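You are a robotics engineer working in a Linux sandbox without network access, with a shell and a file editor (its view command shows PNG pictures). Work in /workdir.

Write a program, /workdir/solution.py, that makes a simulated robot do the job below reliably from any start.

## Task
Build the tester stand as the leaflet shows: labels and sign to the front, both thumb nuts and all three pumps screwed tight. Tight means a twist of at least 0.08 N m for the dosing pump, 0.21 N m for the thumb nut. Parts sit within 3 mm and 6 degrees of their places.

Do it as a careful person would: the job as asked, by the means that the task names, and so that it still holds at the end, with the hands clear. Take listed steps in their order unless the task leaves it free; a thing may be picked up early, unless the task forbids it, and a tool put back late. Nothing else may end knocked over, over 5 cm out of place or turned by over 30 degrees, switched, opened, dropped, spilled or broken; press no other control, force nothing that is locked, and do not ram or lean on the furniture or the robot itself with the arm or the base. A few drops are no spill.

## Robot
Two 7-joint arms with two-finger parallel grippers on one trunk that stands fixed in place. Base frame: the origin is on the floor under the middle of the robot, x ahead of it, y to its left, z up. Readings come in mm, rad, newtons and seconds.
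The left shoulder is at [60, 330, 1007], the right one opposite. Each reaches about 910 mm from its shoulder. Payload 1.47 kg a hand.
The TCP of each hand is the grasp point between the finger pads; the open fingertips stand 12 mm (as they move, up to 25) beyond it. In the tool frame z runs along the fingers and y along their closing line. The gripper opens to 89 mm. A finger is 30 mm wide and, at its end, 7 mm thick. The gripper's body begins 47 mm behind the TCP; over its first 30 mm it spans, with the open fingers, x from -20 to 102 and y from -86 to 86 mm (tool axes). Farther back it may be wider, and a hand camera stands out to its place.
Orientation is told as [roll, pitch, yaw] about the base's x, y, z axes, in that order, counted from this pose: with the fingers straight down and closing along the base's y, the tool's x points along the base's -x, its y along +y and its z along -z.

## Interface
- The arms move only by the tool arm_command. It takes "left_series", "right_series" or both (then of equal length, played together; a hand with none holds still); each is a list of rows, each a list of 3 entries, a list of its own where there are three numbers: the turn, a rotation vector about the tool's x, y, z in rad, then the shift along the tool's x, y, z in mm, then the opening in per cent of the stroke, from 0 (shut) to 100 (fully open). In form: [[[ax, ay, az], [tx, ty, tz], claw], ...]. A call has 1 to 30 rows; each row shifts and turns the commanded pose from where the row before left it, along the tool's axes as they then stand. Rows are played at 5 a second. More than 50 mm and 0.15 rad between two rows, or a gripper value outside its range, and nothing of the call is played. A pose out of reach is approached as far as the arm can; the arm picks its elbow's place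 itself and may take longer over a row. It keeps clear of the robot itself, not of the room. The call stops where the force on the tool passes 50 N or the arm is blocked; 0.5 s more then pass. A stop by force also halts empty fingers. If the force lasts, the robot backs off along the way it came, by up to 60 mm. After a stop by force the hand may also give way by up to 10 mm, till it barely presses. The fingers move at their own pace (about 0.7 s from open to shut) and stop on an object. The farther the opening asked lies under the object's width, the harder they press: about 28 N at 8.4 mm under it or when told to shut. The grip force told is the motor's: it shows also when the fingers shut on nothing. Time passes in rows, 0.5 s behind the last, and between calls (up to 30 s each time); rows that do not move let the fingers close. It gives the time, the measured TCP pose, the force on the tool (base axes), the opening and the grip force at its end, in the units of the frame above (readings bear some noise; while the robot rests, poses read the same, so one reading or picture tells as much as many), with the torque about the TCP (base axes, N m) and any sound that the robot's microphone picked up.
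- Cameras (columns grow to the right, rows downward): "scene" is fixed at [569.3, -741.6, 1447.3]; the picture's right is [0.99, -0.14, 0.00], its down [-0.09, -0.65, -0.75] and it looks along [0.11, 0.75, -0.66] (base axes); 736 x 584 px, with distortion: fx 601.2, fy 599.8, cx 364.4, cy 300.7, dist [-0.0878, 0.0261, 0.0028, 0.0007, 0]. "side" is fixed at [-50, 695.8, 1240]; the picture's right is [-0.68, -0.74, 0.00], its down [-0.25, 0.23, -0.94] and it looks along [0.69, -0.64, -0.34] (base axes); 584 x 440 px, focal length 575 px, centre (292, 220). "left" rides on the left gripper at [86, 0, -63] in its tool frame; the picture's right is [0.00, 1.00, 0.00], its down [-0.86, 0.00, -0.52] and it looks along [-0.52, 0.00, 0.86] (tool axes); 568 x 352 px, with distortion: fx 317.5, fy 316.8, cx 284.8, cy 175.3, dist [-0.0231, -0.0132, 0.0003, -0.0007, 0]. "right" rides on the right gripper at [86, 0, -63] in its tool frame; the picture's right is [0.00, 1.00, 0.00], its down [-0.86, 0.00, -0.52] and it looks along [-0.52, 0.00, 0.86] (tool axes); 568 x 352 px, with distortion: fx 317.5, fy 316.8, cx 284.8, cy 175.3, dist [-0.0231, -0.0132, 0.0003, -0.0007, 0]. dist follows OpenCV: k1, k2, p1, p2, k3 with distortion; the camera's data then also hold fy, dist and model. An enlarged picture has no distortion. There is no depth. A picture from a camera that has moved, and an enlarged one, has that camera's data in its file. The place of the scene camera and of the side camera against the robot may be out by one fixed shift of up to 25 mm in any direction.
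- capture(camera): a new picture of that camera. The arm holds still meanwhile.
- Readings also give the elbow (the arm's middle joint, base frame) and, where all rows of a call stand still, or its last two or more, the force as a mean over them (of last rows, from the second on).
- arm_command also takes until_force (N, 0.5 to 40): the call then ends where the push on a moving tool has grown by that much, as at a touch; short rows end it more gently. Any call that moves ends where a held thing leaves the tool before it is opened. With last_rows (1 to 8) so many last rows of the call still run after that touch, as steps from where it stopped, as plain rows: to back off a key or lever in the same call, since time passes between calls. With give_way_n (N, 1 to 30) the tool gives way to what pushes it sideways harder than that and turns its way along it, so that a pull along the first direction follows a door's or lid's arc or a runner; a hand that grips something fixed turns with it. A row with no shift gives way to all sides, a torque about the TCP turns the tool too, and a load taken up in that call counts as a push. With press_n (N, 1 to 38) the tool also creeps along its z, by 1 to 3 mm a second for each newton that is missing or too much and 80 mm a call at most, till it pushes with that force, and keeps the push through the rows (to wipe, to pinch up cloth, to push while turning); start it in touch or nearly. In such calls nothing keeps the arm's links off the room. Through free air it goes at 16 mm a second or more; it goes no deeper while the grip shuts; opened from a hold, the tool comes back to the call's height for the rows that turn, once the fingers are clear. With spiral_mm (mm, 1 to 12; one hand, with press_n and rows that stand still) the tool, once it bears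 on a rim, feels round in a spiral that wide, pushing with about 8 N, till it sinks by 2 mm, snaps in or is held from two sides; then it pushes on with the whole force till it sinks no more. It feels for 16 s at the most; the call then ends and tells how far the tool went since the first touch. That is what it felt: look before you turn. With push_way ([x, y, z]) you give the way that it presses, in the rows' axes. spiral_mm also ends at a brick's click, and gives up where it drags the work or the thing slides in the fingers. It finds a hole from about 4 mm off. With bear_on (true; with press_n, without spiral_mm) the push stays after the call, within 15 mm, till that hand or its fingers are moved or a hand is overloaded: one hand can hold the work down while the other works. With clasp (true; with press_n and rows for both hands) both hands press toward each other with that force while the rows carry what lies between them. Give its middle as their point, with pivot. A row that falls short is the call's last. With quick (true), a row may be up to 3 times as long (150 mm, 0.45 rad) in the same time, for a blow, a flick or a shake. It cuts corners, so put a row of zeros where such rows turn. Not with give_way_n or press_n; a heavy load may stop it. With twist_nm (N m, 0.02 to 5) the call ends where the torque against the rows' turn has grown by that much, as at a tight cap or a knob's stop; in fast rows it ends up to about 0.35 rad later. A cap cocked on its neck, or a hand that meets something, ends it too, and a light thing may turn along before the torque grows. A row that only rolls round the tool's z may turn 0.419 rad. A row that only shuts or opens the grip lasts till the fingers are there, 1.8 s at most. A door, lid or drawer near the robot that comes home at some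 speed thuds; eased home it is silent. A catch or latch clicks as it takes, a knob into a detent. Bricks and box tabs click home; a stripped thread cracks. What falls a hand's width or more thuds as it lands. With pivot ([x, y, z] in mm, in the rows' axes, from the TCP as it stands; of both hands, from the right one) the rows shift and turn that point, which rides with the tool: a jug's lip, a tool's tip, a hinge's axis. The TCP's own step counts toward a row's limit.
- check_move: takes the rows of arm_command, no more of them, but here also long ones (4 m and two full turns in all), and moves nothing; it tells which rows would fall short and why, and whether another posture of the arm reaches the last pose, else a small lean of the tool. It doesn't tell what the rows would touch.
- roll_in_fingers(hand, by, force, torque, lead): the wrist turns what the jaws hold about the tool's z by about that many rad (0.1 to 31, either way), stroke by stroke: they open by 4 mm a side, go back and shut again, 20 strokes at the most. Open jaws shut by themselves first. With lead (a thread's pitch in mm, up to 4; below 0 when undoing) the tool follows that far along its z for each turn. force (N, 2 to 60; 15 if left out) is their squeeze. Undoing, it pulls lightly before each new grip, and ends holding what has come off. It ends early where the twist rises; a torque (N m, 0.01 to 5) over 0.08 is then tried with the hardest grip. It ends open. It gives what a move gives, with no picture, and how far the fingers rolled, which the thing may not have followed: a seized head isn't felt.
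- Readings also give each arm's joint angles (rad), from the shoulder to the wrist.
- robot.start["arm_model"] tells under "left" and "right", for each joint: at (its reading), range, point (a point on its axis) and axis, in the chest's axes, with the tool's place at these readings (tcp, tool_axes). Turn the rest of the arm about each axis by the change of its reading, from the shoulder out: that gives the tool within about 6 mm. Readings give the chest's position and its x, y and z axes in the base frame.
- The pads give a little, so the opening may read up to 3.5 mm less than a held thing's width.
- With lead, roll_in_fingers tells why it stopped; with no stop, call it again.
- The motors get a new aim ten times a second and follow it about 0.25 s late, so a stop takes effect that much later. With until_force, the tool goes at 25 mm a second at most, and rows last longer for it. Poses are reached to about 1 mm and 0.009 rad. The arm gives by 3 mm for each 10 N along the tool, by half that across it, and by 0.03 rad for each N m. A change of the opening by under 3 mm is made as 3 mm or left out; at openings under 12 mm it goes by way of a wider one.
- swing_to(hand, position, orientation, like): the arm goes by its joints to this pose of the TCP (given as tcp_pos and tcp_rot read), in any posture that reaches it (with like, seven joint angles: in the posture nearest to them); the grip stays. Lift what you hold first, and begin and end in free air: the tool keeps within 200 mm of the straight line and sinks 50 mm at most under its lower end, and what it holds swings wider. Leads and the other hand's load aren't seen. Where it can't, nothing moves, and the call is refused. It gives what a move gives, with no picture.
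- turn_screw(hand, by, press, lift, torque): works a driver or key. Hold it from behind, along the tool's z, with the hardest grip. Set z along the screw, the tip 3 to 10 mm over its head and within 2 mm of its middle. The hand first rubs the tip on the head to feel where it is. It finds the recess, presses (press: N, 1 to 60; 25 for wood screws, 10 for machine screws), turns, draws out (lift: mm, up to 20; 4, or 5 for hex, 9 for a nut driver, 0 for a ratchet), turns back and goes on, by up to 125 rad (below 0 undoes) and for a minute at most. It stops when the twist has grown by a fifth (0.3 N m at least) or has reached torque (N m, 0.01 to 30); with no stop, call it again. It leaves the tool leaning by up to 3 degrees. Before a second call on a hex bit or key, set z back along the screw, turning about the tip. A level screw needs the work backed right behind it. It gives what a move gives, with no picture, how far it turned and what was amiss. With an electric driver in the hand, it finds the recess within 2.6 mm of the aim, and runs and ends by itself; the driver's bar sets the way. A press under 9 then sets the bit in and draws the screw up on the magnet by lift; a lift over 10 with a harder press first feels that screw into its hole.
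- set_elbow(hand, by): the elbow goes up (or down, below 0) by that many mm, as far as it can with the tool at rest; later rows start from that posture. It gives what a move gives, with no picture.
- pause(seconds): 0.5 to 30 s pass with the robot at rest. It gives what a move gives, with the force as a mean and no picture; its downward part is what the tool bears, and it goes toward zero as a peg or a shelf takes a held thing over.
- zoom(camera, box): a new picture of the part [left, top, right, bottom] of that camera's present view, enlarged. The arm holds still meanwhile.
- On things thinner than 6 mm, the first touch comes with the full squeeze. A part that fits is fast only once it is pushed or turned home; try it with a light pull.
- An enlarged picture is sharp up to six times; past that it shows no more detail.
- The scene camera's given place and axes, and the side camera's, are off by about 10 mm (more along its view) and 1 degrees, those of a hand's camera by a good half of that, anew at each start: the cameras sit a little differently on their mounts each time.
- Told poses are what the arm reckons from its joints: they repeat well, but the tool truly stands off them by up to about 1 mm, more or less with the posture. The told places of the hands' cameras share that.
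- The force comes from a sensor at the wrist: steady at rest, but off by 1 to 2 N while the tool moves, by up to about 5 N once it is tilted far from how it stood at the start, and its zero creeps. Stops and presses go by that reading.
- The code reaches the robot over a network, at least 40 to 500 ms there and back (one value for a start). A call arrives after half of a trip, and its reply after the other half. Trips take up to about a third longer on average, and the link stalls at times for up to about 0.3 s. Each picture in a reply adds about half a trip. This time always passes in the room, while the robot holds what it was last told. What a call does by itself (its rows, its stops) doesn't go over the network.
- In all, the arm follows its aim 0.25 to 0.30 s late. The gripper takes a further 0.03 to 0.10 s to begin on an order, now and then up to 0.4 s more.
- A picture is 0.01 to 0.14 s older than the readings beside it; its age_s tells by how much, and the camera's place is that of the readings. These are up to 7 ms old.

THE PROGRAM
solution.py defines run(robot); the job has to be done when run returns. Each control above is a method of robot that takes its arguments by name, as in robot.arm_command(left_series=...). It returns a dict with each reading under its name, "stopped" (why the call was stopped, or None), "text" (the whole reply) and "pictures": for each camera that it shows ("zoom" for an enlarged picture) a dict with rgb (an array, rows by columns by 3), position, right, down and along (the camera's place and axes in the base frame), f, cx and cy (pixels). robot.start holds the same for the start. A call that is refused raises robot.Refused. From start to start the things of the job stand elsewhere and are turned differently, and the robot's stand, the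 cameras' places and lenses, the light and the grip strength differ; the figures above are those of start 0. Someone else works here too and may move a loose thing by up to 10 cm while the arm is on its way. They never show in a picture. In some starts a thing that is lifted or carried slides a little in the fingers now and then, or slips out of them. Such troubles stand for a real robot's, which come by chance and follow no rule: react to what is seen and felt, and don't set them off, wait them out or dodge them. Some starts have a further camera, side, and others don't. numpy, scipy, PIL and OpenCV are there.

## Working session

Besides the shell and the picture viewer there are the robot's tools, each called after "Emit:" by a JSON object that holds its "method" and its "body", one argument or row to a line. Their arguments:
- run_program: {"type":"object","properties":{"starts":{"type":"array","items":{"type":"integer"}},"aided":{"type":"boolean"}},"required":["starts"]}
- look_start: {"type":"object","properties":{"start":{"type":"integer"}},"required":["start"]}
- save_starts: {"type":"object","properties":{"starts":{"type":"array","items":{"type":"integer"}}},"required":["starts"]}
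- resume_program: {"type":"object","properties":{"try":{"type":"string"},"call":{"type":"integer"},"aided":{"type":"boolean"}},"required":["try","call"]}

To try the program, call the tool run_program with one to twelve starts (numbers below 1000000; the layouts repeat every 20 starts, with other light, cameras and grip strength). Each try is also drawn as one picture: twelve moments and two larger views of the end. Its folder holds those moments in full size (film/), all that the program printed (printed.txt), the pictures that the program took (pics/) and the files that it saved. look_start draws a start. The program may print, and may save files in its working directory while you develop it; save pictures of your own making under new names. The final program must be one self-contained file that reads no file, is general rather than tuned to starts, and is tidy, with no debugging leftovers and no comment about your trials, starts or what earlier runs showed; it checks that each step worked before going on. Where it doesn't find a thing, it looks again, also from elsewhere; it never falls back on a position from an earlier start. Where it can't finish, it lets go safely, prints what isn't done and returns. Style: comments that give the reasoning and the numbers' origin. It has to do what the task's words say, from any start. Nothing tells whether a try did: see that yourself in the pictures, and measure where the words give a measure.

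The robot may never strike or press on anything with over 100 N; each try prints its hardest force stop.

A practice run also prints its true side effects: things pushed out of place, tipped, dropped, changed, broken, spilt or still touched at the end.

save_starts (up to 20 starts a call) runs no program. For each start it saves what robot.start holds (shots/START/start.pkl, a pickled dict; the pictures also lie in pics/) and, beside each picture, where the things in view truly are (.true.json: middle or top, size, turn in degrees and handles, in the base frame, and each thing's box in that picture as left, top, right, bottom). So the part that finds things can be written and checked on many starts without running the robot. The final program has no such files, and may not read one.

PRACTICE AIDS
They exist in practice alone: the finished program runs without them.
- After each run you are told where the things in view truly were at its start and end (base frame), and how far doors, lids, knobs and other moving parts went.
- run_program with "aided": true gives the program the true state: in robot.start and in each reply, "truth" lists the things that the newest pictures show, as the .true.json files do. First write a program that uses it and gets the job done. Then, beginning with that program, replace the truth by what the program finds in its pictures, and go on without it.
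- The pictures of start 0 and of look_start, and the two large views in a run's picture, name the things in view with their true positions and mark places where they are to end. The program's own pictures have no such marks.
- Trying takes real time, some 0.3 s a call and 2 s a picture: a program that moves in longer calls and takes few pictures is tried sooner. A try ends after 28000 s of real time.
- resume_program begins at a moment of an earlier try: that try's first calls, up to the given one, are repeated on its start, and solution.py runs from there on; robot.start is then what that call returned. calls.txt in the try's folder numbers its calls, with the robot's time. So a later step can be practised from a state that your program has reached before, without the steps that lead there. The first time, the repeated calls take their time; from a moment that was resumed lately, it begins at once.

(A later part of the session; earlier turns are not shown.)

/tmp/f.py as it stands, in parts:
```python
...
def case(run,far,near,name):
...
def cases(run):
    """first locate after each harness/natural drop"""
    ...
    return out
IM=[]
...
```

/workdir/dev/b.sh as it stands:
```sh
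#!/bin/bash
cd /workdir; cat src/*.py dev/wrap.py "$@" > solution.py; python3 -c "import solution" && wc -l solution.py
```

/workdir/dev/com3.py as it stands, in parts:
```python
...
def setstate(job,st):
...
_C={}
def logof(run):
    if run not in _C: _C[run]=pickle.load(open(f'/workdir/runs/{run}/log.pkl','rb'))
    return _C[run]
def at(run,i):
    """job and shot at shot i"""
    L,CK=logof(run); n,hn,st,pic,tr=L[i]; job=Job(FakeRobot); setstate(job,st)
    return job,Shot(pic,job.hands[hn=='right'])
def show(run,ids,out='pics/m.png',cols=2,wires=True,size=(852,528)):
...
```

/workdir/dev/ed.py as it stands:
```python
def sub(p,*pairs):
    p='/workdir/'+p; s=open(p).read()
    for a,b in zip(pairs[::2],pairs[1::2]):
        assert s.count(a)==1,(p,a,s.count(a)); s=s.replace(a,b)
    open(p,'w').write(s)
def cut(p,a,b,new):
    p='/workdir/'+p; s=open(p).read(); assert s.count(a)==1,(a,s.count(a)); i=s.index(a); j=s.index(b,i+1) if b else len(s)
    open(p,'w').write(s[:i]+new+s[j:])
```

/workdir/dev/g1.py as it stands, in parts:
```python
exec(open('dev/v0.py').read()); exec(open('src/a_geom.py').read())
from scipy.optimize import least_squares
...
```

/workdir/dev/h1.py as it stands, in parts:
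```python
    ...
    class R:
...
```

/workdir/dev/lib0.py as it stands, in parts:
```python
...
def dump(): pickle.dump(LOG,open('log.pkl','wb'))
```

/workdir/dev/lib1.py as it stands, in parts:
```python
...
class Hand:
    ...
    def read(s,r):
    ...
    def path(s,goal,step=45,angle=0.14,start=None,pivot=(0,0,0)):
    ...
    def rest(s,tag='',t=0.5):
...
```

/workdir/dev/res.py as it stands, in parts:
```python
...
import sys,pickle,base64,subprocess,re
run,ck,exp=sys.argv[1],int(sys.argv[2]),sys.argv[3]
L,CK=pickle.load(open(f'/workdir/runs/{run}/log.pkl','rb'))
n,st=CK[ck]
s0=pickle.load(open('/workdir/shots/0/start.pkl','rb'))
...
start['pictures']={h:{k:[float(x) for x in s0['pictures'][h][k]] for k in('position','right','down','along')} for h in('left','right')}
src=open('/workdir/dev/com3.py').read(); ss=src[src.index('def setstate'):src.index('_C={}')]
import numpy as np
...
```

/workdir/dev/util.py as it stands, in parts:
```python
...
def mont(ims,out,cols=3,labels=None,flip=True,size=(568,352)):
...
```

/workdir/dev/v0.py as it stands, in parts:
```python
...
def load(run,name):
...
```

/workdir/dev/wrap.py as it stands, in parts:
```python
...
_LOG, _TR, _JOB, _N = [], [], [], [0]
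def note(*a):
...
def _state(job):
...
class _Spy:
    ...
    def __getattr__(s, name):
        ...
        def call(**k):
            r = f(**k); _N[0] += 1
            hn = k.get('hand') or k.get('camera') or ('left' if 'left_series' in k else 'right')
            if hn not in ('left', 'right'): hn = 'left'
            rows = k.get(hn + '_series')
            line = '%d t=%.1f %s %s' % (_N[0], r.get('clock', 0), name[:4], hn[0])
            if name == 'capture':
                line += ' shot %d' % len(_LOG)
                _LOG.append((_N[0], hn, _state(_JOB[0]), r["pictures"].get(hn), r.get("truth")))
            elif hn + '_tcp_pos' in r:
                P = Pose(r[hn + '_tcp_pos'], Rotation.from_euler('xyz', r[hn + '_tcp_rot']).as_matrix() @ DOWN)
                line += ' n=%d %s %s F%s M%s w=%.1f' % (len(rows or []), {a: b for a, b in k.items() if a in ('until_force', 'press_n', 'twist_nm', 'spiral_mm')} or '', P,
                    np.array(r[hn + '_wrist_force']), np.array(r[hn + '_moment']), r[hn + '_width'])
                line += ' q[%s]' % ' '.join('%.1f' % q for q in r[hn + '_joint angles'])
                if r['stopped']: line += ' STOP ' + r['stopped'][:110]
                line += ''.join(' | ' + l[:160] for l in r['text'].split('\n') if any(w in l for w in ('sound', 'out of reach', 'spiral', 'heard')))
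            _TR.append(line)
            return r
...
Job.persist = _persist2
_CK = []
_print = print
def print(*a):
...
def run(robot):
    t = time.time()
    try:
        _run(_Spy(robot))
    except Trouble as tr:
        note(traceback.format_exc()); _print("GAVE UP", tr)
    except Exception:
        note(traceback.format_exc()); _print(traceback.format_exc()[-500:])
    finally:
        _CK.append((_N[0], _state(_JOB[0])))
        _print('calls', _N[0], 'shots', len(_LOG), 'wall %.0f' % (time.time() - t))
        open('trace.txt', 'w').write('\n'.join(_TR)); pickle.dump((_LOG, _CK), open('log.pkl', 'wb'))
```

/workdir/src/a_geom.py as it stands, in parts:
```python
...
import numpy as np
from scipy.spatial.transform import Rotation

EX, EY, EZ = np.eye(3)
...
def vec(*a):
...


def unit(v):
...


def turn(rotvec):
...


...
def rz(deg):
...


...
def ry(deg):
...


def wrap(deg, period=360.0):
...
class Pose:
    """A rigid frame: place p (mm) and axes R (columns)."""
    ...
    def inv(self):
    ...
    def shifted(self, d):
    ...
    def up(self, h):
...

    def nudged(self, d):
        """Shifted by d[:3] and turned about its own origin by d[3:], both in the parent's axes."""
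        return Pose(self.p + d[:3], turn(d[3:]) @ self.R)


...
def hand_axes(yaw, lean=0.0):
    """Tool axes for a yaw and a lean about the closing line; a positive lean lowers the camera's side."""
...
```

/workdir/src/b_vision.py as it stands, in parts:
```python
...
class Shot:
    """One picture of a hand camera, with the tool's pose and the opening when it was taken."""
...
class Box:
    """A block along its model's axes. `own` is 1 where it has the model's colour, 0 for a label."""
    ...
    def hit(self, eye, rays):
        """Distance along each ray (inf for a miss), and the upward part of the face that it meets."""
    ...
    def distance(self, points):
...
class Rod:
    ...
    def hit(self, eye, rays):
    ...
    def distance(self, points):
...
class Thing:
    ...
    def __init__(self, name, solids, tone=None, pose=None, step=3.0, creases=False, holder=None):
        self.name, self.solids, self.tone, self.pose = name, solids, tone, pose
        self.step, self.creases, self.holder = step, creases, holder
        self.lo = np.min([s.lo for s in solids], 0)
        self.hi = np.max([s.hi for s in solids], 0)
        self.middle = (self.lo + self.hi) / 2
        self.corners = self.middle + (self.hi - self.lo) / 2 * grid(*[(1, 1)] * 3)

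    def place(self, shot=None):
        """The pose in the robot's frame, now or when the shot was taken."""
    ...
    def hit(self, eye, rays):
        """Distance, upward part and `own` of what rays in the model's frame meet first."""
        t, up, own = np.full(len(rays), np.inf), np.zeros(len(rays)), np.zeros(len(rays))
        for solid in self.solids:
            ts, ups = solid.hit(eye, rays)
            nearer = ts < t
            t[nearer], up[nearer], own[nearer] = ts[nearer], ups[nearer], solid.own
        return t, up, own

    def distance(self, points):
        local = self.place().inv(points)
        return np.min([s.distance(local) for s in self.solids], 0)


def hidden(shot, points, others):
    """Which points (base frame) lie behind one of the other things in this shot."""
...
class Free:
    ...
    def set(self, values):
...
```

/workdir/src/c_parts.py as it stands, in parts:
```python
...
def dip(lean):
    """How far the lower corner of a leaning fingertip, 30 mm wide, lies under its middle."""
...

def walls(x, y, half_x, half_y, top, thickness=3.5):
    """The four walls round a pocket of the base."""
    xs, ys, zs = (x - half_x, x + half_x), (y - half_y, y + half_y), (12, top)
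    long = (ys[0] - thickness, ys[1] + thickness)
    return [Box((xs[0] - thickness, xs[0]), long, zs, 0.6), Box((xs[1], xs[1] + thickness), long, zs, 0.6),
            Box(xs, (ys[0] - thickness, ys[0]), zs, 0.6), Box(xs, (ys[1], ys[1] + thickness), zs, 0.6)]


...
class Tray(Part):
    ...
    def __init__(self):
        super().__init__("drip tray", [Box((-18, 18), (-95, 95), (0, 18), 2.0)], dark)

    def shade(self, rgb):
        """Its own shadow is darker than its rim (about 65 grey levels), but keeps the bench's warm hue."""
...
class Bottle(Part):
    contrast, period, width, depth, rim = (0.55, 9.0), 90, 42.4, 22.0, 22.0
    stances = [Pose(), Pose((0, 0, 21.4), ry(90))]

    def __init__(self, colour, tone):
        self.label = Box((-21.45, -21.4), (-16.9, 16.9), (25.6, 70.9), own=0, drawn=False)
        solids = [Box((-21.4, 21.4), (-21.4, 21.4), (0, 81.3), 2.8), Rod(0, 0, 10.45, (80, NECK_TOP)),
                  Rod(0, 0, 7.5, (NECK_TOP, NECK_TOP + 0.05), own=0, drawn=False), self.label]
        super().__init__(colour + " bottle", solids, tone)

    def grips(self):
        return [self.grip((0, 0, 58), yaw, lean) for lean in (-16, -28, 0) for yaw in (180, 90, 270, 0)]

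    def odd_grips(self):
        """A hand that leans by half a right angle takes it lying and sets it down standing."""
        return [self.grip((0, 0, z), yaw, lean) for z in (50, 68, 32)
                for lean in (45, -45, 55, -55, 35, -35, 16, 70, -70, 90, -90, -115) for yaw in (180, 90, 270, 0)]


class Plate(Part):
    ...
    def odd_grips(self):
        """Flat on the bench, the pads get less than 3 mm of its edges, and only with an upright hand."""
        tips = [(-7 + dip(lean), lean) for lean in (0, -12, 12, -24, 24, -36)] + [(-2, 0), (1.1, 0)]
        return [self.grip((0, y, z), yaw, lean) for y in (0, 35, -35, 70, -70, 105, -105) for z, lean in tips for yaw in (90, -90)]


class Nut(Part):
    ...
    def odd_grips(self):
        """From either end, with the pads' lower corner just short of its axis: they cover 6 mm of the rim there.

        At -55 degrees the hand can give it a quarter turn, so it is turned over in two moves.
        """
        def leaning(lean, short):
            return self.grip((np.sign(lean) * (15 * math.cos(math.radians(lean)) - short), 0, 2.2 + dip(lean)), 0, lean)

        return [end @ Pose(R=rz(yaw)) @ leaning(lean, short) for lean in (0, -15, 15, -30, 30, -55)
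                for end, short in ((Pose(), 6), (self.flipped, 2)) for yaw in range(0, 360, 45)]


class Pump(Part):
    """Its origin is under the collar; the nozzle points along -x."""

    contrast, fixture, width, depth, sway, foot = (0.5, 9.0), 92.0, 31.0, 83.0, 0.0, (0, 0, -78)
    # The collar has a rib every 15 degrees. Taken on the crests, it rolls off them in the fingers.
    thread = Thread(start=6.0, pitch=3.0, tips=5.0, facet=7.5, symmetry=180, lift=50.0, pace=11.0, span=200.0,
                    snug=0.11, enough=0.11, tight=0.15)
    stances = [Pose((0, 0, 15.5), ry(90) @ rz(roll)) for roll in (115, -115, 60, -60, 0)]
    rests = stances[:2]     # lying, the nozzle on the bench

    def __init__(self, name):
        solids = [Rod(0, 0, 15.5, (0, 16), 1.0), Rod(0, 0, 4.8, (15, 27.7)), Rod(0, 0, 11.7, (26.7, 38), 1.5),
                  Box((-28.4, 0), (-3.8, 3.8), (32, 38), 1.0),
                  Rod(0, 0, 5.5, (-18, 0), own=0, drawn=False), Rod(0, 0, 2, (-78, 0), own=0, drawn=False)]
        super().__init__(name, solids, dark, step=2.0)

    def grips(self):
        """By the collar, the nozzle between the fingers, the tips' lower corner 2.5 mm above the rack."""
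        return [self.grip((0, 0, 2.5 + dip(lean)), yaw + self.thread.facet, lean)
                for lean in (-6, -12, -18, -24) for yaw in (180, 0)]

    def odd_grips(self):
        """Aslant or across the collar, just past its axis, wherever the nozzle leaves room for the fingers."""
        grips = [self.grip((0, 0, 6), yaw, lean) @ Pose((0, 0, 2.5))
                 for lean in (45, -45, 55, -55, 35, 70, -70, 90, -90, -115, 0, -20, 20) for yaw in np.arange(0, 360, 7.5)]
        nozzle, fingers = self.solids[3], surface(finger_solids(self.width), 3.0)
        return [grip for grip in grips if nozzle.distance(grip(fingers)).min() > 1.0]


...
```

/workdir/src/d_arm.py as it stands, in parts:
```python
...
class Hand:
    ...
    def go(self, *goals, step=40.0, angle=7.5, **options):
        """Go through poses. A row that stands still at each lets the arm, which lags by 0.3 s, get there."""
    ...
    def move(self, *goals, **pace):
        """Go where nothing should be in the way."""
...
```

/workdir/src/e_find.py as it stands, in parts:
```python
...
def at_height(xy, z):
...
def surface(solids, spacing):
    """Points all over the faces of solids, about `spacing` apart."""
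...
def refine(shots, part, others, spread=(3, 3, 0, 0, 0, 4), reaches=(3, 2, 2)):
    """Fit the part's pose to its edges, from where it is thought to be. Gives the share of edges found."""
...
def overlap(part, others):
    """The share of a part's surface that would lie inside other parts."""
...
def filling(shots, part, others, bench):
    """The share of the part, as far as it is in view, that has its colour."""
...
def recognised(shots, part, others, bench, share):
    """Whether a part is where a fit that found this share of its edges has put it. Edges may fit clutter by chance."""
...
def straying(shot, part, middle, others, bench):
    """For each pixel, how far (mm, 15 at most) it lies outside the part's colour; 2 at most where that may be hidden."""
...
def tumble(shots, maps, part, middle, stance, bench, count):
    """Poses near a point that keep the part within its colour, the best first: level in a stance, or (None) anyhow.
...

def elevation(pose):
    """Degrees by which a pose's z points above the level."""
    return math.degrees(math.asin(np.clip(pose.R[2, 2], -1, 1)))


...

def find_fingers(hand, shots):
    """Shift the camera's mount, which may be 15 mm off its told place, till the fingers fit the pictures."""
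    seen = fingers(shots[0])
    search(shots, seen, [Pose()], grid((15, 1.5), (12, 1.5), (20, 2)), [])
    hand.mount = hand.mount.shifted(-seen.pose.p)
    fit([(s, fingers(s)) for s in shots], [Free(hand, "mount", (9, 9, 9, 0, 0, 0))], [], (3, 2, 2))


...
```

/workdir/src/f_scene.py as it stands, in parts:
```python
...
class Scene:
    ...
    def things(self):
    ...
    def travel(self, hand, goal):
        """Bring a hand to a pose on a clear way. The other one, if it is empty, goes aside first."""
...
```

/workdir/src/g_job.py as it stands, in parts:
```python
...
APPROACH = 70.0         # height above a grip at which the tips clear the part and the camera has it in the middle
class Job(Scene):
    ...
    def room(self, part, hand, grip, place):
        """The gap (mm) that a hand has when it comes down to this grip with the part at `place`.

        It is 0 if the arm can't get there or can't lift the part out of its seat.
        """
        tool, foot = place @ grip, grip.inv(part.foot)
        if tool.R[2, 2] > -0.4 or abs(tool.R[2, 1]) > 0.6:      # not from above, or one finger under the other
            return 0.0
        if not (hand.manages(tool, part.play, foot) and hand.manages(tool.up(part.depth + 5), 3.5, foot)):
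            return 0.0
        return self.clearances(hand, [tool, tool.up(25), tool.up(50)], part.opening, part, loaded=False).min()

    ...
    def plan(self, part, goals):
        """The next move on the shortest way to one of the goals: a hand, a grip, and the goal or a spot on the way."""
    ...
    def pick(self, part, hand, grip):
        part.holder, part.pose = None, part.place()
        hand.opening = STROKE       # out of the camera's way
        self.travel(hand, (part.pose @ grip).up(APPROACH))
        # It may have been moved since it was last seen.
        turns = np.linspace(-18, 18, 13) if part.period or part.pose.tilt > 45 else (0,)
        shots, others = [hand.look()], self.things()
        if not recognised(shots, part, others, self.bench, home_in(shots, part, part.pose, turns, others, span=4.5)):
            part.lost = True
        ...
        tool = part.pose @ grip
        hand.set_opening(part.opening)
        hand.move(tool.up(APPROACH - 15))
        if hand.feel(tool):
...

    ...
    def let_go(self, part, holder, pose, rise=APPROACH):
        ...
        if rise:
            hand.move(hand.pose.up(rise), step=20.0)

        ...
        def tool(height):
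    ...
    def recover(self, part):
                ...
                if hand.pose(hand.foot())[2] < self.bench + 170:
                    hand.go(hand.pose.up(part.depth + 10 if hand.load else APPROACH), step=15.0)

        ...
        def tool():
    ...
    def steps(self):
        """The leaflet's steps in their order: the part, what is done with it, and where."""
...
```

View /workdir/pics/m.png

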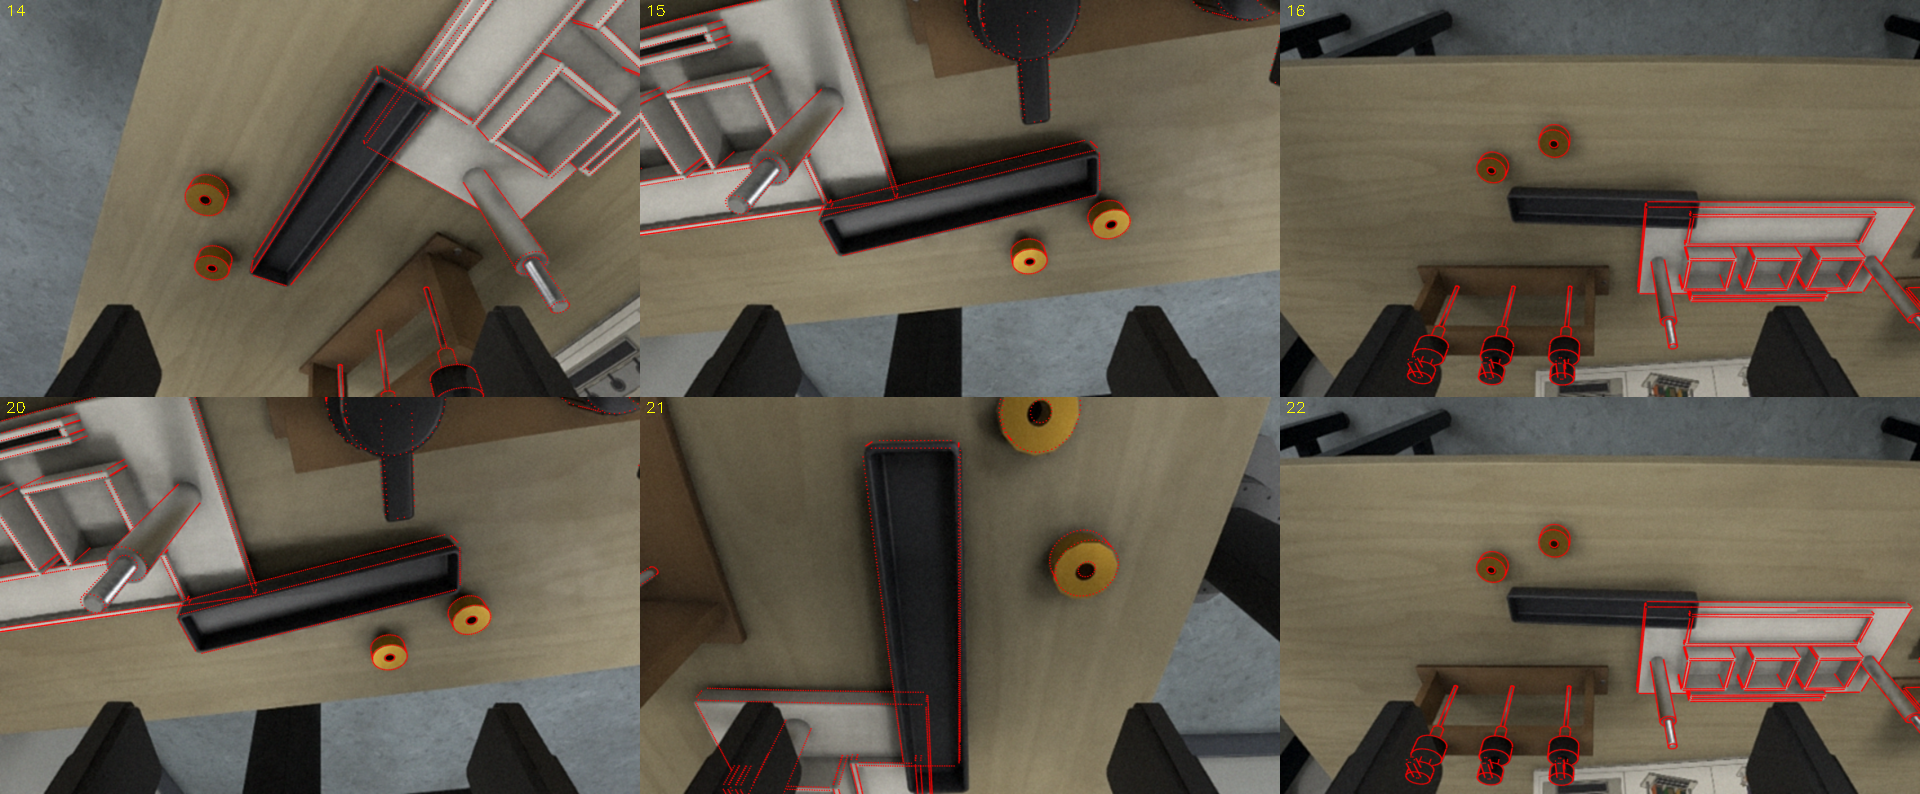

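```bash
cd /workdir; cat > /tmp/e4.py <<'E'
exec(open('/workdir/dev/ed.py').read())
# logs in chunks
sub('dev/wrap.py','''_LOG.append((_N[0], hn, _state(_JOB[0]), r["pictures"].get(hn), r.get("truth")))''',
'''_LOG.append((_N[0], hn, _state(_JOB[0]), dict(r["pictures"][hn], rgb=cv2.imencode('.png', r["pictures"][hn]['rgb'])[1]), r.get("truth")))''',
'''pickle.dump((_LOG, _CK), open('log.pkl', 'wb'))''','''pickle.dump(([], _CK), open('log.pkl', 'wb')); pickle.dump(_LK, open('loc.pkl', 'wb'))
        for k in range(0, len(_LOG), 50): pickle.dump(_LOG[k:k + 50], open('log%02d.pkl' % (k // 50), 'wb'))''',
'''_CK = []
''','''_CK, _LK = [], []
_locate0 = Scene.locate
def _locate1(self, part):
    note('==== LOCATE', len(_LK), part.name, 'call', _N[0], 'shot', len(_LOG)); _LK.append((_N[0], _state(self))); _locate0(self, part)
    note('found', part.name, part.pose, np.round(part.pose.R[:, 2], 1))
Scene.locate = _locate1
''')
sub('dev/com3.py','''    if run not in _C: _C[run]=pickle.load(open(f'/workdir/runs/{run}/log.pkl','rb'))
''','''    if run not in _C:
        _C[run]=pickle.load(open(f'/workdir/runs/{run}/log.pkl','rb'))
        for f in sorted(glob.glob(f'/workdir/runs/{run}/log[0-9]*.pkl')): _C[run][0].extend(pickle.load(open(f,'rb')))
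''','''    return job,Shot(pic''','''    if pic['rgb'].ndim<3: pic=dict(pic,rgb=cv2.imdecode(pic['rgb'],1))
    return job,Shot(pic''')
sub('dev/res.py','''run,ck,exp=sys.argv[1],int(sys.argv[2]),sys.argv[3]
L,CK=pickle.load(open(f'/workdir/runs/{run}/log.pkl','rb'))
''','''run,ck,exp=sys.argv[1],sys.argv[2],sys.argv[3]
CK=pickle.load(open(f'/workdir/runs/{run}/loc.pkl','rb')) if ck[0]=='L' else pickle.load(open(f'/workdir/runs/{run}/log.pkl','rb'))[1]
ck=int(ck.lstrip('L'))
''')

sub('src/a_geom.py','from scipy.spatial','from scipy.optimize import linprog\nfrom scipy.spatial')
sub('src/b_vision.py','''        self.name, self.solids, self.tone, self.pose = name, solids, tone, pose
''','''        self.name, self.solids, self.tone, self.pose = name, solids, tone, pose
        self.bulk = solids      # what is in the way of rays and fingers, where that is less than its outline holds
''','''        for solid in self.solids:
            ts, ups = solid.hit(eye, rays)''','''        for solid in self.bulk:
            ts, ups = solid.hit(eye, rays)''','for s in self.solids], 0)\n\n\ndef hidden','for s in self.bulk], 0)\n\n\ndef hidden')
sub('src/c_parts.py','''def walls(x, y, half_x, half_y, top, thickness=3.5):
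    """The four walls round a pocket of the base."""
    xs, ys, zs = (x - half_x, x + half_x), (y - half_y, y + half_y), (12, top)
''','''def walls(x, y, half_x, half_y, top, foot=12.0, thickness=3.5):
    """The four walls round a pocket."""
    xs, ys, zs = (x - half_x, x + half_x), (y - half_y, y + half_y), (foot, top)
''','''(0, 18), 2.0)], dark)
''','''(0, 18), 2.0)], dark)
        self.bulk = walls(0, 0, 15.5, 92.5, 18, 0, 2.5) + [Box((-18, 18), (-95, 95), (0, 2.5))]
''','''    stances = [Pose(), Pose((0, 0, 21.4), ry(90))]
''','''    rests = [Pose()] + [Pose((0, 0, 21.4), ry(90) @ rz(roll)) for roll in (0, 90, 180, 270)]
    stances = rests[:2]
''')
cut('src/e_find.py','def elevation(pose):','def find_fingers(','''def ground(points, others, bench):
    """The height of what is under each point. A point that is deep in a thing is taken to be beside it."""
    heights = np.full(len(points), bench)
    for other in others:
        local = other.place().inv(points)
        for solid in other.bulk if other.place().R[2, 2] > 0.95 else []:
            above = local[:, 2] - solid.hi[2]
            over = (solid.distance(at_height(local[:, :2], solid.hi[2] - 1)) < 0) & (above > -14)
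            heights[over] = np.maximum(heights, points[:, 2] - above)[over]
    return heights


def settled(part, others, bench):
    """The pose in which a part would come to rest from where it is, without sliding.

    Its centre sinks as far as it can while no point goes under what is below it: for small tilts, a linear program.
    A tilt has to gain 2 mm to a radian, so that round things don't roll for nothing.
    """
    pose, body = part.pose, surface(part.solids, 3.4)       # closer than the base's walls are thick
    for limit in (0.3, 0.2, 0.1, 0.03):
        points, centre = pose(body), pose(part.body.mean(0))
        (x, y, _), gaps = (points - centre).T, points[:, 2] - ground(points, others, bench)
        near = gaps < gaps.min() + 2 * limit * np.hypot(x, y).max()
        rise, *tilts = linprog([1, 2, 2, 2, 2], -np.stack([x * 0 + 1, y, -x, -y, x], 1)[near], gaps[near],
                               bounds=[(None, None)] + [(0, limit)] * 4).x
        tip = turn(vec(tilts[0] - tilts[2], tilts[1] - tilts[3], 0))
        pose = Pose(centre + tip @ (pose.p - centre) + rise * EZ, tip @ pose.R)
    return pose


def find_fallen(shots, part, rough, others, bench):
    """The pose of a part that lies anyhow near a rough one, or None if it isn't seen there."""
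    middle, best, best_pose = rough(part.middle), 0.0, None
    maps = [straying(shot, part, middle, others, bench) for shot in shots]
    level = [tumble(shots, maps, part, middle, stance, bench, 16)[0] for stance in part.stances]
    askew = []
    for pose in tumble(shots, maps, part, middle, None, bench, 64):
        if len(askew) < 3 and all(pose.R[:, 2] @ other.R[:, 2] < 0.94 for other in askew):
            askew.append(pose)
    for pose, free in [(pose, False) for pose in level] + [(pose, True) for pose in level + askew + [rough]]:
        part.pose = pose
        for resting in (False, True) if free else (True,):
            if resting:
                for reaches in ((8, 5), (3, 2, 2)):
                    part.pose = settled(part, others, bench)
                    share = refine(shots, part, others, (5, 5, 0.3, 0.3, 0.3, 10), reaches)
            else:
                share = refine(shots, part, others, (5, 5, 8, 10, 10, 10), (8, 5, 3, 2, 2))
            if not recognised(shots, part, others, bench, share) or overlap(part, others) > 0.2:
                continue
            # More freedom always fits a little better, and a pose is less likely the farther it is from rest.
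            unrest = np.linalg.norm(settled(part, others, bench)(part.body) - part.pose(part.body), axis=1).mean()
            merit = share + filling(shots, part, others, bench) - overlap(part, others) - min(unrest, 6) / 30 - 0.05 * (not resting)
            note("cand", part.name, resting, "share %.2f unrest %.1f merit %.2f" % (share, unrest, merit), part.pose, np.round(part.pose.R[:, 2], 1))
            if merit > best:
                best, best_pose = merit, part.pose
    return best_pose


''')
E
python3 /tmp/e4.py; cat > /tmp/f2.py <<'E'
exec(open('/tmp/f.py').read().split("if __name__")[0])
C=[('050_start100',(11,12),(13,14,15),'tray'),('050_start100',(16,17),(18,19,20),'tray')]+cases('050_start101')+[c for k in (60,63,69) for c in cases('049_start%d'%k)]
for c in C[:2] if '-v' in sys.argv else C: case(*c)
mont(IM,'pics/m.png',cols=4,labels=list(range(len(IM))),flip=False,size=(480,298))
E
python3 /tmp/f2.py -v 2>&1 | tail -22 | cut -c1-170;  python3 /tmp/f2.py | cut -c1-190
```

```text
cand drip tray False share 0.97 unrest 0.7 merit 1.89 (628.1, -192.1, 750.0; yaw -177.1, tilt 6.9) [ 0.  -0.1  1. ]
cand drip tray True share 0.98 unrest 0.3 merit 1.96 (628.3, -192.0, 750.0; yaw -177.3, tilt 6.5) [ 0.  -0.1  1. ]
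cand drip tray False share 0.97 unrest 0.8 merit 1.88 (627.8, -192.1, 750.2; yaw -177.1, tilt 7.1) [ 0.  -0.1  1. ]
cand drip tray True share 0.98 unrest 0.3 merit 1.96 (628.3, -192.0, 750.0; yaw -177.3, tilt 6.5) [ 0.  -0.1  1. ]
cand drip tray False share 0.97 unrest 0.8 merit 1.88 (628.6, -194.2, 768.0; yaw -177.1, tilt 7.1) [-0.   0.1 -1. ]
cand drip tray True share 0.98 unrest 0.3 merit 1.96 (628.4, -194.0, 767.9; yaw -177.3, tilt 6.5) [-0.   0.1 -1. ]
cand drip tray False share 0.82 unrest 9.5 merit 1.54 (620.0, -194.1, 763.3; yaw -177.5, tilt 66.7) [ 0.9 -0.   0.4]
cand drip tray True share 0.98 unrest 0.3 merit 1.96 (628.3, -192.0, 750.0; yaw -177.2, tilt 6.5) [ 0.  -0.1  1. ]
cand drip tray False share 0.98 unrest 0.7 merit 1.90 (628.0, -192.1, 750.1; yaw 2.9, tilt 7.0) [ 0.  -0.1  1. ]
cand drip tray True share 0.98 unrest 0.3 merit 1.96 (628.3, -192.0, 750.0; yaw 2.7, tilt 6.5) [ 0.  -0.1  1. ]
cand drip tray True share 0.87 unrest 0.7 merit 1.83 (628.3, -192.2, 750.7; yaw 2.4, tilt 6.2) [ 0.  -0.1  1. ]
cand drip tray False share 0.73 unrest 8.6 merit 1.44 (631.5, -190.3, 743.3; yaw 0.5, tilt 14.9) [-0.3 -0.   1. ]
cand drip tray True share 0.86 unrest 0.4 merit 1.83 (628.3, -192.2, 750.7; yaw 2.5, tilt 6.1) [ 0.  -0.1  1. ]
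cand drip tray False share 0.92 unrest 8.1 merit 1.64 (632.6, -192.2, 766.9; yaw 2.4, tilt 30.8) [-0.5  0.1 -0.9]
cand drip tray True share 0.87 unrest 0.7 merit 1.83 (628.3, -194.1, 768.6; yaw 2.5, tilt 6.2) [ 0.   0.1 -1. ]
cand drip tray False share 0.83 unrest 9.7 merit 1.55 (623.3, -192.9, 755.8; yaw -177.6, tilt 45.1) [ 0.7 -0.   0.7]
cand drip tray True share 0.87 unrest 0.7 merit 1.83 (628.3, -192.3, 750.7; yaw -177.5, tilt 6.2) [ 0.  -0.1  1. ]
cand drip tray False share 0.90 unrest 8.1 merit 1.63 (623.5, -192.3, 751.4; yaw 2.4, tilt 30.8) [ 0.5 -0.1  0.9]
cand drip tray True share 0.87 unrest 0.5 merit 1.83 (628.3, -192.2, 750.7; yaw 2.5, tilt 6.2) [-0.  -0.1  1. ]
cand drip tray False share 0.70 unrest 1.4 merit 1.57 (626.5, -194.1, 767.4; yaw -178.4, tilt 8.0) [ 0.1  0.1 -1. ]
cand drip tray True share 0.86 unrest 0.4 merit 1.83 (628.3, -194.1, 768.6; yaw -177.5, tilt 6.2) [-0.   0.1 -1. ]
tart100 tray 3 [ 628. -193.  759.] -> (628.3, -192.2, 750.7; yaw 2.5, tilt 6.2) z[-0.  -0.1  1. ] mid[ 628. -193.  760.] fill 0.98 share 0.87 13+7s
tart100 tray 1 [ 629. -193.  759.] -> (628.4, -192.4, 750.7; yaw 2.5, tilt 6.3) z[ 0.  -0.1  1. ] mid[ 628. -193.  760.] fill 0.99 share 0.85 8+7s
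tart100 tray 3 [ 628. -193.  759.] -> (628.3, -192.2, 750.7; yaw 2.5, tilt 6.2) z[-0.  -0.1  1. ] mid[ 628. -193.  760.] fill 0.98 share 0.87 9+5s
tart101 orange bottle 1 [561.  45. 762.] -> (604.5, 72.0, 762.4; yaw 142.7, tilt 89.4) z[-0.9 -0.5  0. ] mid[560.  45. 763.] fill 0.85 share 0.98 11+6s
tart101 yellow bottle 1 [691.  67. 798.] -> (651.1, 65.5, 798.1; yaw 1.8, tilt 89.9) z[1. 0. 0.] mid[703.  67. 798.] fill 0.72 share 0.97 12+6s
start60 locking plate 1 [643. 215. 762.] -> (643.3, 214.3, 759.0; yaw -1.9, tilt 9.2) z[-0.1  0.1  1. ] mid[643. 215. 762.] fill 0.98 share 0.92 7+5s
start63 drip tray 1 [656. -67. 769.] -> (656.0, -66.9, 760.4; yaw -0.1, tilt 0.3) z[-0.  0.  1.] mid[656. -67. 769.] fill 0.94 share 0.93 7+6s
start69 green bottle 1 [581. 520. 760.] -> (559.8, 471.9, 761.3; yaw -114.3, tilt 89.6) z[0.4 0.9 0. ] mid[581. 519. 762.] fill 0.89 share 0.81 10+6s
start69 thumb nut 1 [ 574. -284.  748.] -> (572.6, -283.0, 740.2; yaw -168.3, tilt 0.0) z[0. 0. 1.] mid[ 573. -283.  749.] fill 0.93 share 0.96 5+5s
start69 thumb nut 1 [ 564. -177.  748.] -> (562.9, -176.1, 741.0; yaw 67.3, tilt 2.3) z[ 0. -0.  1.] mid[ 563. -176.  749.] fill 0.75 share 0.89 4+5s
```

```bash
cd /workdir; cat > /tmp/e5.py <<'E'
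exec(open('/workdir/dev/ed.py').read())
sub('src/e_find.py','''        part.pose = pose
        for resting in''','''        # A block looks the same from both faces, and is taken to lie the right way up.
        part.pose = pose @ Pose(2 * part.middle, ry(180)) if part.period == 180 and pose.R[2, 2] < 0 else pose
        for resting in''')
E
python3 /tmp/e5.py; cat > dev/pl.py <<'E'
# planner test on random fallen poses: pl.py KIND N SEED
exec(open('/workdir/dev/com3.py').read())
def note(*a): pass
import collections
def stage(run,k):
    j=Job(FakeRobot); setstate(j,pickle.load(open(f'/workdir/runs/{run}/log.pkl','rb'))[1][0][1]) if run not in ST else setstate(j,ST[run])
    S=list(j.steps())
    for part,_,seats in S[:k]: part.holder,part.pose=j.base,seats[0]
    for h in j.hands: h.pose=Pose(h.shoulder+vec(420,70*h.side,15),hand_axes(180)); h.elbow=h.shoulder+vec(0,0,300)
    j.parked=set()
    return j,S[k][0],S[k][2]
import os
if not os.path.exists('/workdir/dev/st.pkl'):
    pickle.dump({'044_start%d'%k:pickle.load(open('/workdir/runs/044_start%d/log.pkl'%k,'rb'))[1][0][1] for k in range(72,84)},open('/workdir/dev/st.pkl','wb'))
ST=pickle.load(open('/workdir/dev/st.pkl','rb'))
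def fall(j,part,goal,rng):
    a,b=part.pose(part.middle),goal(part.middle); via=vec(615,b[1],0)
    t=rng.random(); p=a+(via-a)*t/.75 if t<.75 else via+(b-via)*(t-.75)/.25
    others=[o for o in j.things() if o is not part]
    big=part.period==180
    st=part.stances[rng.integers(len(part.stances))] if not isinstance(part,Bottle) else part.rests[rng.integers(5)]
    R=rz(rng.normal()*10 if big else rng.uniform(0,360))@st.R
    c=vec(*(p[:2]+rng.normal(size=2)*(18 if big else 32)),0); pose=Pose(c-R@part.middle,R)
    body=surface(part.solids,3.4)
    for z in np.arange(j.bench+220,j.bench-5,-4):
        part.pose=pose.up(z)
        if (part.pose(body)[:,2]-ground(part.pose(body),others,j.bench)).min()<2: break
    for _ in range(3): part.pose=settled(part,others,j.bench)
    P=part.pose(body)
    return part.pose(part.middle)[0]>505 and min(o.distance(P).min() for o in others)>-1.5 and np.abs(settled(part,others,j.bench)(body)-P).max()<1.5
def trial(kind,seed):
    rng=np.random.default_rng(seed)
    while True:
        k=int(rng.choice({'tray':[0],'bottle':[1,2,3],'plate':[4],'nut':[5,6],'pump':[7,8,9]}[kind]))
        j,part,seats=stage(sorted(ST)[rng.integers(12)],k); above=part.thread.start if hasattr(part,'thread') else 0
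        goals=[j.base.pose@s.up(above) for s in seats]
        if fall(j,part,goals[0],rng): return j,part,goals
if __name__=='__main__':
    kind,n,s0=sys.argv[1],int(sys.argv[2]),int(sys.argv[3]); C=collections.Counter(); T=[]
    for seed in range(s0,s0+n):
        j,part,goals=trial(kind,seed); p0=part.pose; t=time.time()
        try:
            for m in range(1,6):
                hand,grip,place=j.plan(part,goals)
                if place in goals: break
                part.pose=place; j.bench=j.bench; part.pose=settled(part,[o for o in j.things() if o is not part],j.bench)
            else: m='loop'
        except Trouble: m='none@%d'%m
        C[m]+=1; T.append(time.time()-t)
        if isinstance(m,str): print(seed,m,part.name,'mid',np.round(p0(part.middle)-vec(0,0,j.bench)),'z',np.round(p0.R[:,2],1))
    print(kind,dict(C),'time mean %.1f max %.1f'%(np.mean(T),max(T)))
E
(python3 dev/pl.py bottle 60 0 > /tmp/o1 2>&1; python3 dev/pl.py plate 30 0 >> /tmp/o1 2>&1) & (python3 dev/pl.py tray 30 0 > /tmp/o2 2>&1; python3 dev/pl.py nut 60 0 >> /tmp/o2 2>&1); wait; cat /tmp/o1 /tmp/o2
```

```text
27 none@1 orange bottle mid [616.  90.  38.] z [-0.3  0.9 -0.3]
bottle {2: 38, 1: 14, 3: 7, 'none@1': 1} time mean 2.4 max 6.8
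7 none@1 locking plate mid [655.  -9.  35.] z [0. 0. 1.]
13 none@1 locking plate mid [690. -10. 105.] z [-0.9 -0.   0.4]
18 none@1 locking plate mid [598.  50.  13.] z [-0.   0.1  1. ]
19 none@1 locking plate mid [608.  25.  13.] z [-0.5 -0.   0.9]
24 none@1 locking plate mid [644. 145.  26.] z [-0.6  0.2  0.8]
28 none@1 locking plate mid [657.   5.  36.] z [-0.1 -0.   1. ]
29 none@1 locking plate mid [635. 107.  26.] z [-0.8  0.1  0.6]
plate {1: 22, 2: 1, 'none@1': 7} time mean 2.0 max 7.9
1 none@1 drip tray mid [627.  16.  23.] z [-0.7 -0.   0.7]
5 none@1 drip tray mid [633.  20.  32.] z [-0.9 -0.   0.5]
7 none@1 drip tray mid [624.  -9.  21.] z [-0.8  0.   0.6]
tray {1: 27, 'none@1': 3} time mean 0.6 max 4.2
4 none@1 thumb nut mid [541.  15.  14.] z [0.9 0.5 0. ]
5 none@1 thumb nut mid [673. 128.  27.] z [ 1. -0.  0.]
10 none@1 thumb nut mid [ 558. -120.   14.] z [0.6 0.8 0. ]
11 none@1 thumb nut mid [ 578. -202.   14.] z [-0.1 -1.   0. ]
12 none@1 thumb nut mid [ 586. -250.   14.] z [ 0.8 -0.6  0. ]
15 none@1 thumb nut mid [652. 109.  22.] z [0.  0.1 1. ]
16 none@1 thumb nut mid [658. -29.  28.] z [-0.2  0.6  0.8]
35 none@1 thumb nut mid [ 648. -200.   14.] z [ 0.9 -0.3  0. ]
41 none@1 thumb nut mid [579. 160.  14.] z [ 0.5 -0.9  0. ]
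53 none@1 thumb nut mid [577. 128.  14.] z [ 0.9 -0.4  0. ]
56 none@1 thumb nut mid [ 599. -246.   14.] z [-0.2 -1.   0. ]
58 none@1 thumb nut mid [640. 118.  27.] z [0.3 1.  0. ]
nut {1: 26, 2: 22, 'none@1': 12} time mean 3.6 max 8.6
```

```bash
cd /workdir; cat > /tmp/e6.py <<'E'
exec(open('/workdir/dev/ed.py').read())
sub('src/a_geom.py','''    def nudged(self, d):''','''    def drawn(self, h):
        """A tool's pose, moved up by h in the plane of its pads: along what lies between them."""
        return self.shifted(h * unit(EZ - self.R[2, 1] * self.R[:, 1]))

    def nudged(self, d):''')
sub('src/g_job.py','''        if tool.R[2, 2] > -0.4 or abs(tool.R[2, 1]) > 0.6:      # not from above, or one finger under the other
''','''        if tool.R[2, 2] > -0.4:     # not from above
''','[tool, tool.up(25), tool.up(50)]','[tool.drawn(h) for h in (0, 25, 50)]',
'self.travel(hand, (part.pose @ grip).up(APPROACH))','self.travel(hand, (part.pose @ grip).drawn(APPROACH))',
'hand.move(tool.up(APPROACH - 15))','hand.move(tool.drawn(APPROACH - 15))',
'hand.move(hand.pose.up(rise), step=20.0)','hand.move(hand.pose.drawn(rise), step=20.0)',
'hand.go(hand.pose.up(part.depth + 10 if hand.load else APPROACH), step=15.0)','hand.go(hand.pose.up(part.depth + 10) if hand.load else hand.pose.drawn(APPROACH), step=15.0)')
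sub('src/c_parts.py','''        tips = [(-7 + dip(lean), lean) for lean in (0, -12, 12, -24, 24, -36)] + [(-2, 0), (1.1, 0)]
        return [self.grip((0, y, z), yaw, lean) for y in (0, 35, -35, 70, -70, 105, -105) for z, lean in tips for yaw in (90, -90)]
''','''        tips = [(-7 + dip(lean), lean) for lean in (0, -12, 12, -24, 24, -36, 36, -50)] + [(-2, 0), (1.1, 0)]
        return [self.grip((0, side * y, z), yaw, lean) for y in (0, 35, 70, 105, 125) for side in (1, -1)[:1 + (y > 0)]
                for z, lean in tips for yaw in (90, -90)]
''')
sub('src/e_find.py','''            if merit > best:
                best, best_pose = merit, part.pose
    return best_pose
''','''            if merit > best:
                best, best_pose = merit, part.pose
    if best_pose is not None and not part.period:       # a round part's turn isn't seen: level its y, where it is gripped
        x, y, z = best_pose.R[:, 2]
        return Pose(best_pose.p, rz(math.degrees(math.atan2(y, x))) @ ry(math.degrees(math.acos(np.clip(z, -1, 1)))))
    return best_pose
''')
sub('dev/pl.py','''    P=part.pose(body)
''','''    P=part.pose(body)
    if not part.period:
        x,y,z=part.pose.R[:,2]; ok=np.abs(settled(part,others,j.bench)(body)-P).max()<1.5
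        part.pose=Pose(part.pose.p,rz(math.degrees(math.atan2(y,x)))@ry(math.degrees(math.acos(np.clip(z,-1,1)))))
        return ok and part.pose(part.middle)[0]>505 and min(o.distance(P).min() for o in others)>-1.5
''')
E
python3 /tmp/e6.py; (python3 dev/pl.py plate 30 0 > /tmp/o1 2>&1; python3 dev/pl.py tray 30 0 >> /tmp/o1 2>&1) & (python3 dev/pl.py nut 60 0 > /tmp/o2 2>&1); wait; cat /tmp/o1 /tmp/o2
```

```text
19 none@1 locking plate mid [608.  25.  13.] z [-0.5 -0.   0.9]
29 none@1 locking plate mid [635. 107.  26.] z [-0.8  0.1  0.6]
plate {1: 28, 'none@1': 2} time mean 1.6 max 10.2
tray {1: 30} time mean 0.2 max 0.4
1 none@1 thumb nut mid [ 719. -113.  112.] z [0.4 0.5 0.8]
4 none@1 thumb nut mid [541.  15.  14.] z [0.9 0.5 0. ]
5 none@1 thumb nut mid [673. 128.  27.] z [ 1. -0.  0.]
10 none@1 thumb nut mid [ 558. -120.   14.] z [0.6 0.8 0. ]
12 none@1 thumb nut mid [ 586. -250.   14.] z [ 0.8 -0.6  0. ]
15 none@1 thumb nut mid [652. 109.  22.] z [0.  0.1 1. ]
16 none@1 thumb nut mid [658. -29.  28.] z [-0.2  0.6  0.8]
35 none@1 thumb nut mid [ 648. -200.   14.] z [ 0.9 -0.3  0. ]
41 none@1 thumb nut mid [579. 160.  14.] z [ 0.5 -0.9  0. ]
53 none@1 thumb nut mid [577. 128.  14.] z [ 0.9 -0.4  0. ]
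56 none@1 thumb nut mid [ 599. -246.   14.] z [-0.2 -1.   0. ]
58 none@1 thumb nut mid [640. 118.  27.] z [0.3 1.  0. ]
nut {1: 26, 'none@1': 12, 2: 22} time mean 4.3 max 10.9
```

```bash
cd /workdir; cat > /tmp/e7.py <<'E'
exec(open('/workdir/dev/ed.py').read())
cut('src/c_parts.py','''        return [end @ Pose(R=rz(yaw)) @ leaning(lean, short)''','class Pump(Part)','''        grips = [end @ leaning(lean, short) for lean in (0, -15, 15, -30, 30, -55) for end, short in ((Pose(), 6), (self.flipped, 2))]
        grips += [self.grip((4 * np.sign(lean), 0, 11), 0, lean) for lean in (-90, 90, -110, 70)]      # across its axis
        grips += [self.grip((0, 0, 10), 0), self.flipped @ self.grip((0, 0, 7), 0)]     # by its top, where it lies in a hollow
        return [Pose(R=rz(yaw)) @ grip for grip in grips for yaw in range(0, 360, 45)]


''')
E
python3 /tmp/e7.py; (python3 dev/pl.py nut 45 0 > /tmp/o1 2>&1) & (python3 dev/pl.py nut 45 45 > /tmp/o2 2>&1); wait; cat /tmp/o1 /tmp/o2;  python3 dev/pl.py pump 16 0
```

```text
1 none@1 thumb nut mid [ 719. -113.  112.] z [0.4 0.5 0.8]
5 none@1 thumb nut mid [673. 128.  27.] z [ 1. -0.  0.]
15 none@1 thumb nut mid [652. 109.  22.] z [0.  0.1 1. ]
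16 none@1 thumb nut mid [658. -29.  28.] z [-0.2  0.6  0.8]
nut {1: 21, 'none@1': 4, 2: 20} time mean 4.5 max 14.7
56 none@1 thumb nut mid [ 599. -246.   14.] z [-0.2 -1.   0. ]
58 none@1 thumb nut mid [640. 118.  27.] z [0.3 1.  0. ]
62 none@1 thumb nut mid [ 586. -136.   14.] z [-0.2  1.   0. ]
63 none@1 thumb nut mid [746. -92.  27.] z [-1. -0.  0.]
70 none@1 thumb nut mid [657.  68.  25.] z [-0. -0. -1.]
77 none@1 thumb nut mid [ 619. -152.   14.] z [-0.5  0.9  0. ]
78 none@1 thumb nut mid [701. 116. 115.] z [-0.7 -0.7 -0. ]
nut {2: 19, 1: 19, 'none@1': 7} time mean 5.2 max 15.0
0 none@1 dosing pump mid [ 577. -101.   24.] z [-1.  -0.3 -0.2]
2 none@1 dosing pump mid [788. -51.  58.] z [ 0.  0. -1.]
5 none@1 dosing pump mid [669.  89.  67.] z [-0.2  0.6 -0.7]
6 none@1 dosing pump mid [ 636. -161.   52.] z [-0.5  0.6 -0.7]
8 none@1 dosing pump mid [ 727. -195.   30.] z [ 0.8  0.6 -0.2]
10 none@1 dosing pump mid [ 715. -125.  158.] z [ 0.3  0.4 -0.9]
11 none@1 dosing pump mid [ 651. -188.   24.] z [ 1.   0.2 -0.2]
13 none@1 dosing pump mid [ 802. -238.   58.] z [-0. -0. -1.]
14 none@1 dosing pump mid [ 673. -188.   13.] z [ 0.6 -0.8 -0. ]
pump {'none@1': 9, 1: 5, 2: 2} time mean 15.7 max 29.4
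```

```bash
cd /workdir; cat > /tmp/d.py <<'E'
import sys; sys.argv=['x']; __name__='x'; exec(open('dev/pl.py').read())
for seed in (56,62,77):
    j,part,goals=trial('nut',seed); print(seed,part.pose,[n.place() for n in j.nuts])
    R=[(round(j.room(part,h,g,part.pose),1),h.name,k,part.pose@g) for k,g in enumerate(part.holds[0]+part.holds[1]) for h in j.hands]
    print(sorted(R,key=lambda r:-r[0])[:4])
E
python3 /tmp/d.py
```

```text
56 (600.2, -238.0, 752.7; yaw -99.1, tilt 90.0) [(600.2, -238.0, 752.7; yaw -99.1, tilt 90.0), (558.3, -236.1, 739.0; yaw 0.0, tilt 0.0)]
[(np.float64(0.2), 'right', 95, (595.6, -266.4, 770.4; yaw 80.9, tilt 35.0)), (0.0, 'left', 0, (595.5, -267.1, 752.7; yaw 80.9, tilt 90.0)), (0.0, 'right', 0, (595.5, -267.1, 752.7; yaw 80.9, tilt 90.0)), (0.0, 'left', 1, (595.5, -267.1, 752.7; yaw 80.9, tilt 90.0))]
62 (587.5, -144.4, 753.7; yaw 103.6, tilt 90.0) [(587.5, -144.4, 753.7; yaw 103.6, tilt 90.0), (557.5, -125.3, 740.1; yaw 0.0, tilt 0.0)]
[(0.0, 'left', 0, (580.6, -115.8, 753.7; yaw -76.4, tilt 90.0)), (0.0, 'right', 0, (580.6, -115.8, 753.7; yaw -76.4, tilt 90.0)), (0.0, 'left', 1, (580.6, -115.8, 753.7; yaw -76.4, tilt 90.0)), (0.0, 'right', 1, (580.6, -115.8, 753.7; yaw -76.4, tilt 90.0))]
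77 (623.0, -159.2, 753.1; yaw 120.4, tilt 90.0) [(582.7, -94.7, 739.4; yaw 0.0, tilt 0.0), (623.0, -159.2, 753.1; yaw 120.4, tilt 90.0)]
[(0.0, 'left', 0, (608.1, -133.8, 753.1; yaw -59.6, tilt 90.0)), (0.0, 'right', 0, (608.1, -133.8, 753.1; yaw -59.6, tilt 90.0)), (0.0, 'left', 1, (608.1, -133.8, 753.1; yaw -59.6, tilt 90.0)), (0.0, 'right', 1, (608.1, -133.8, 753.1; yaw -59.6, tilt 90.0))]
```

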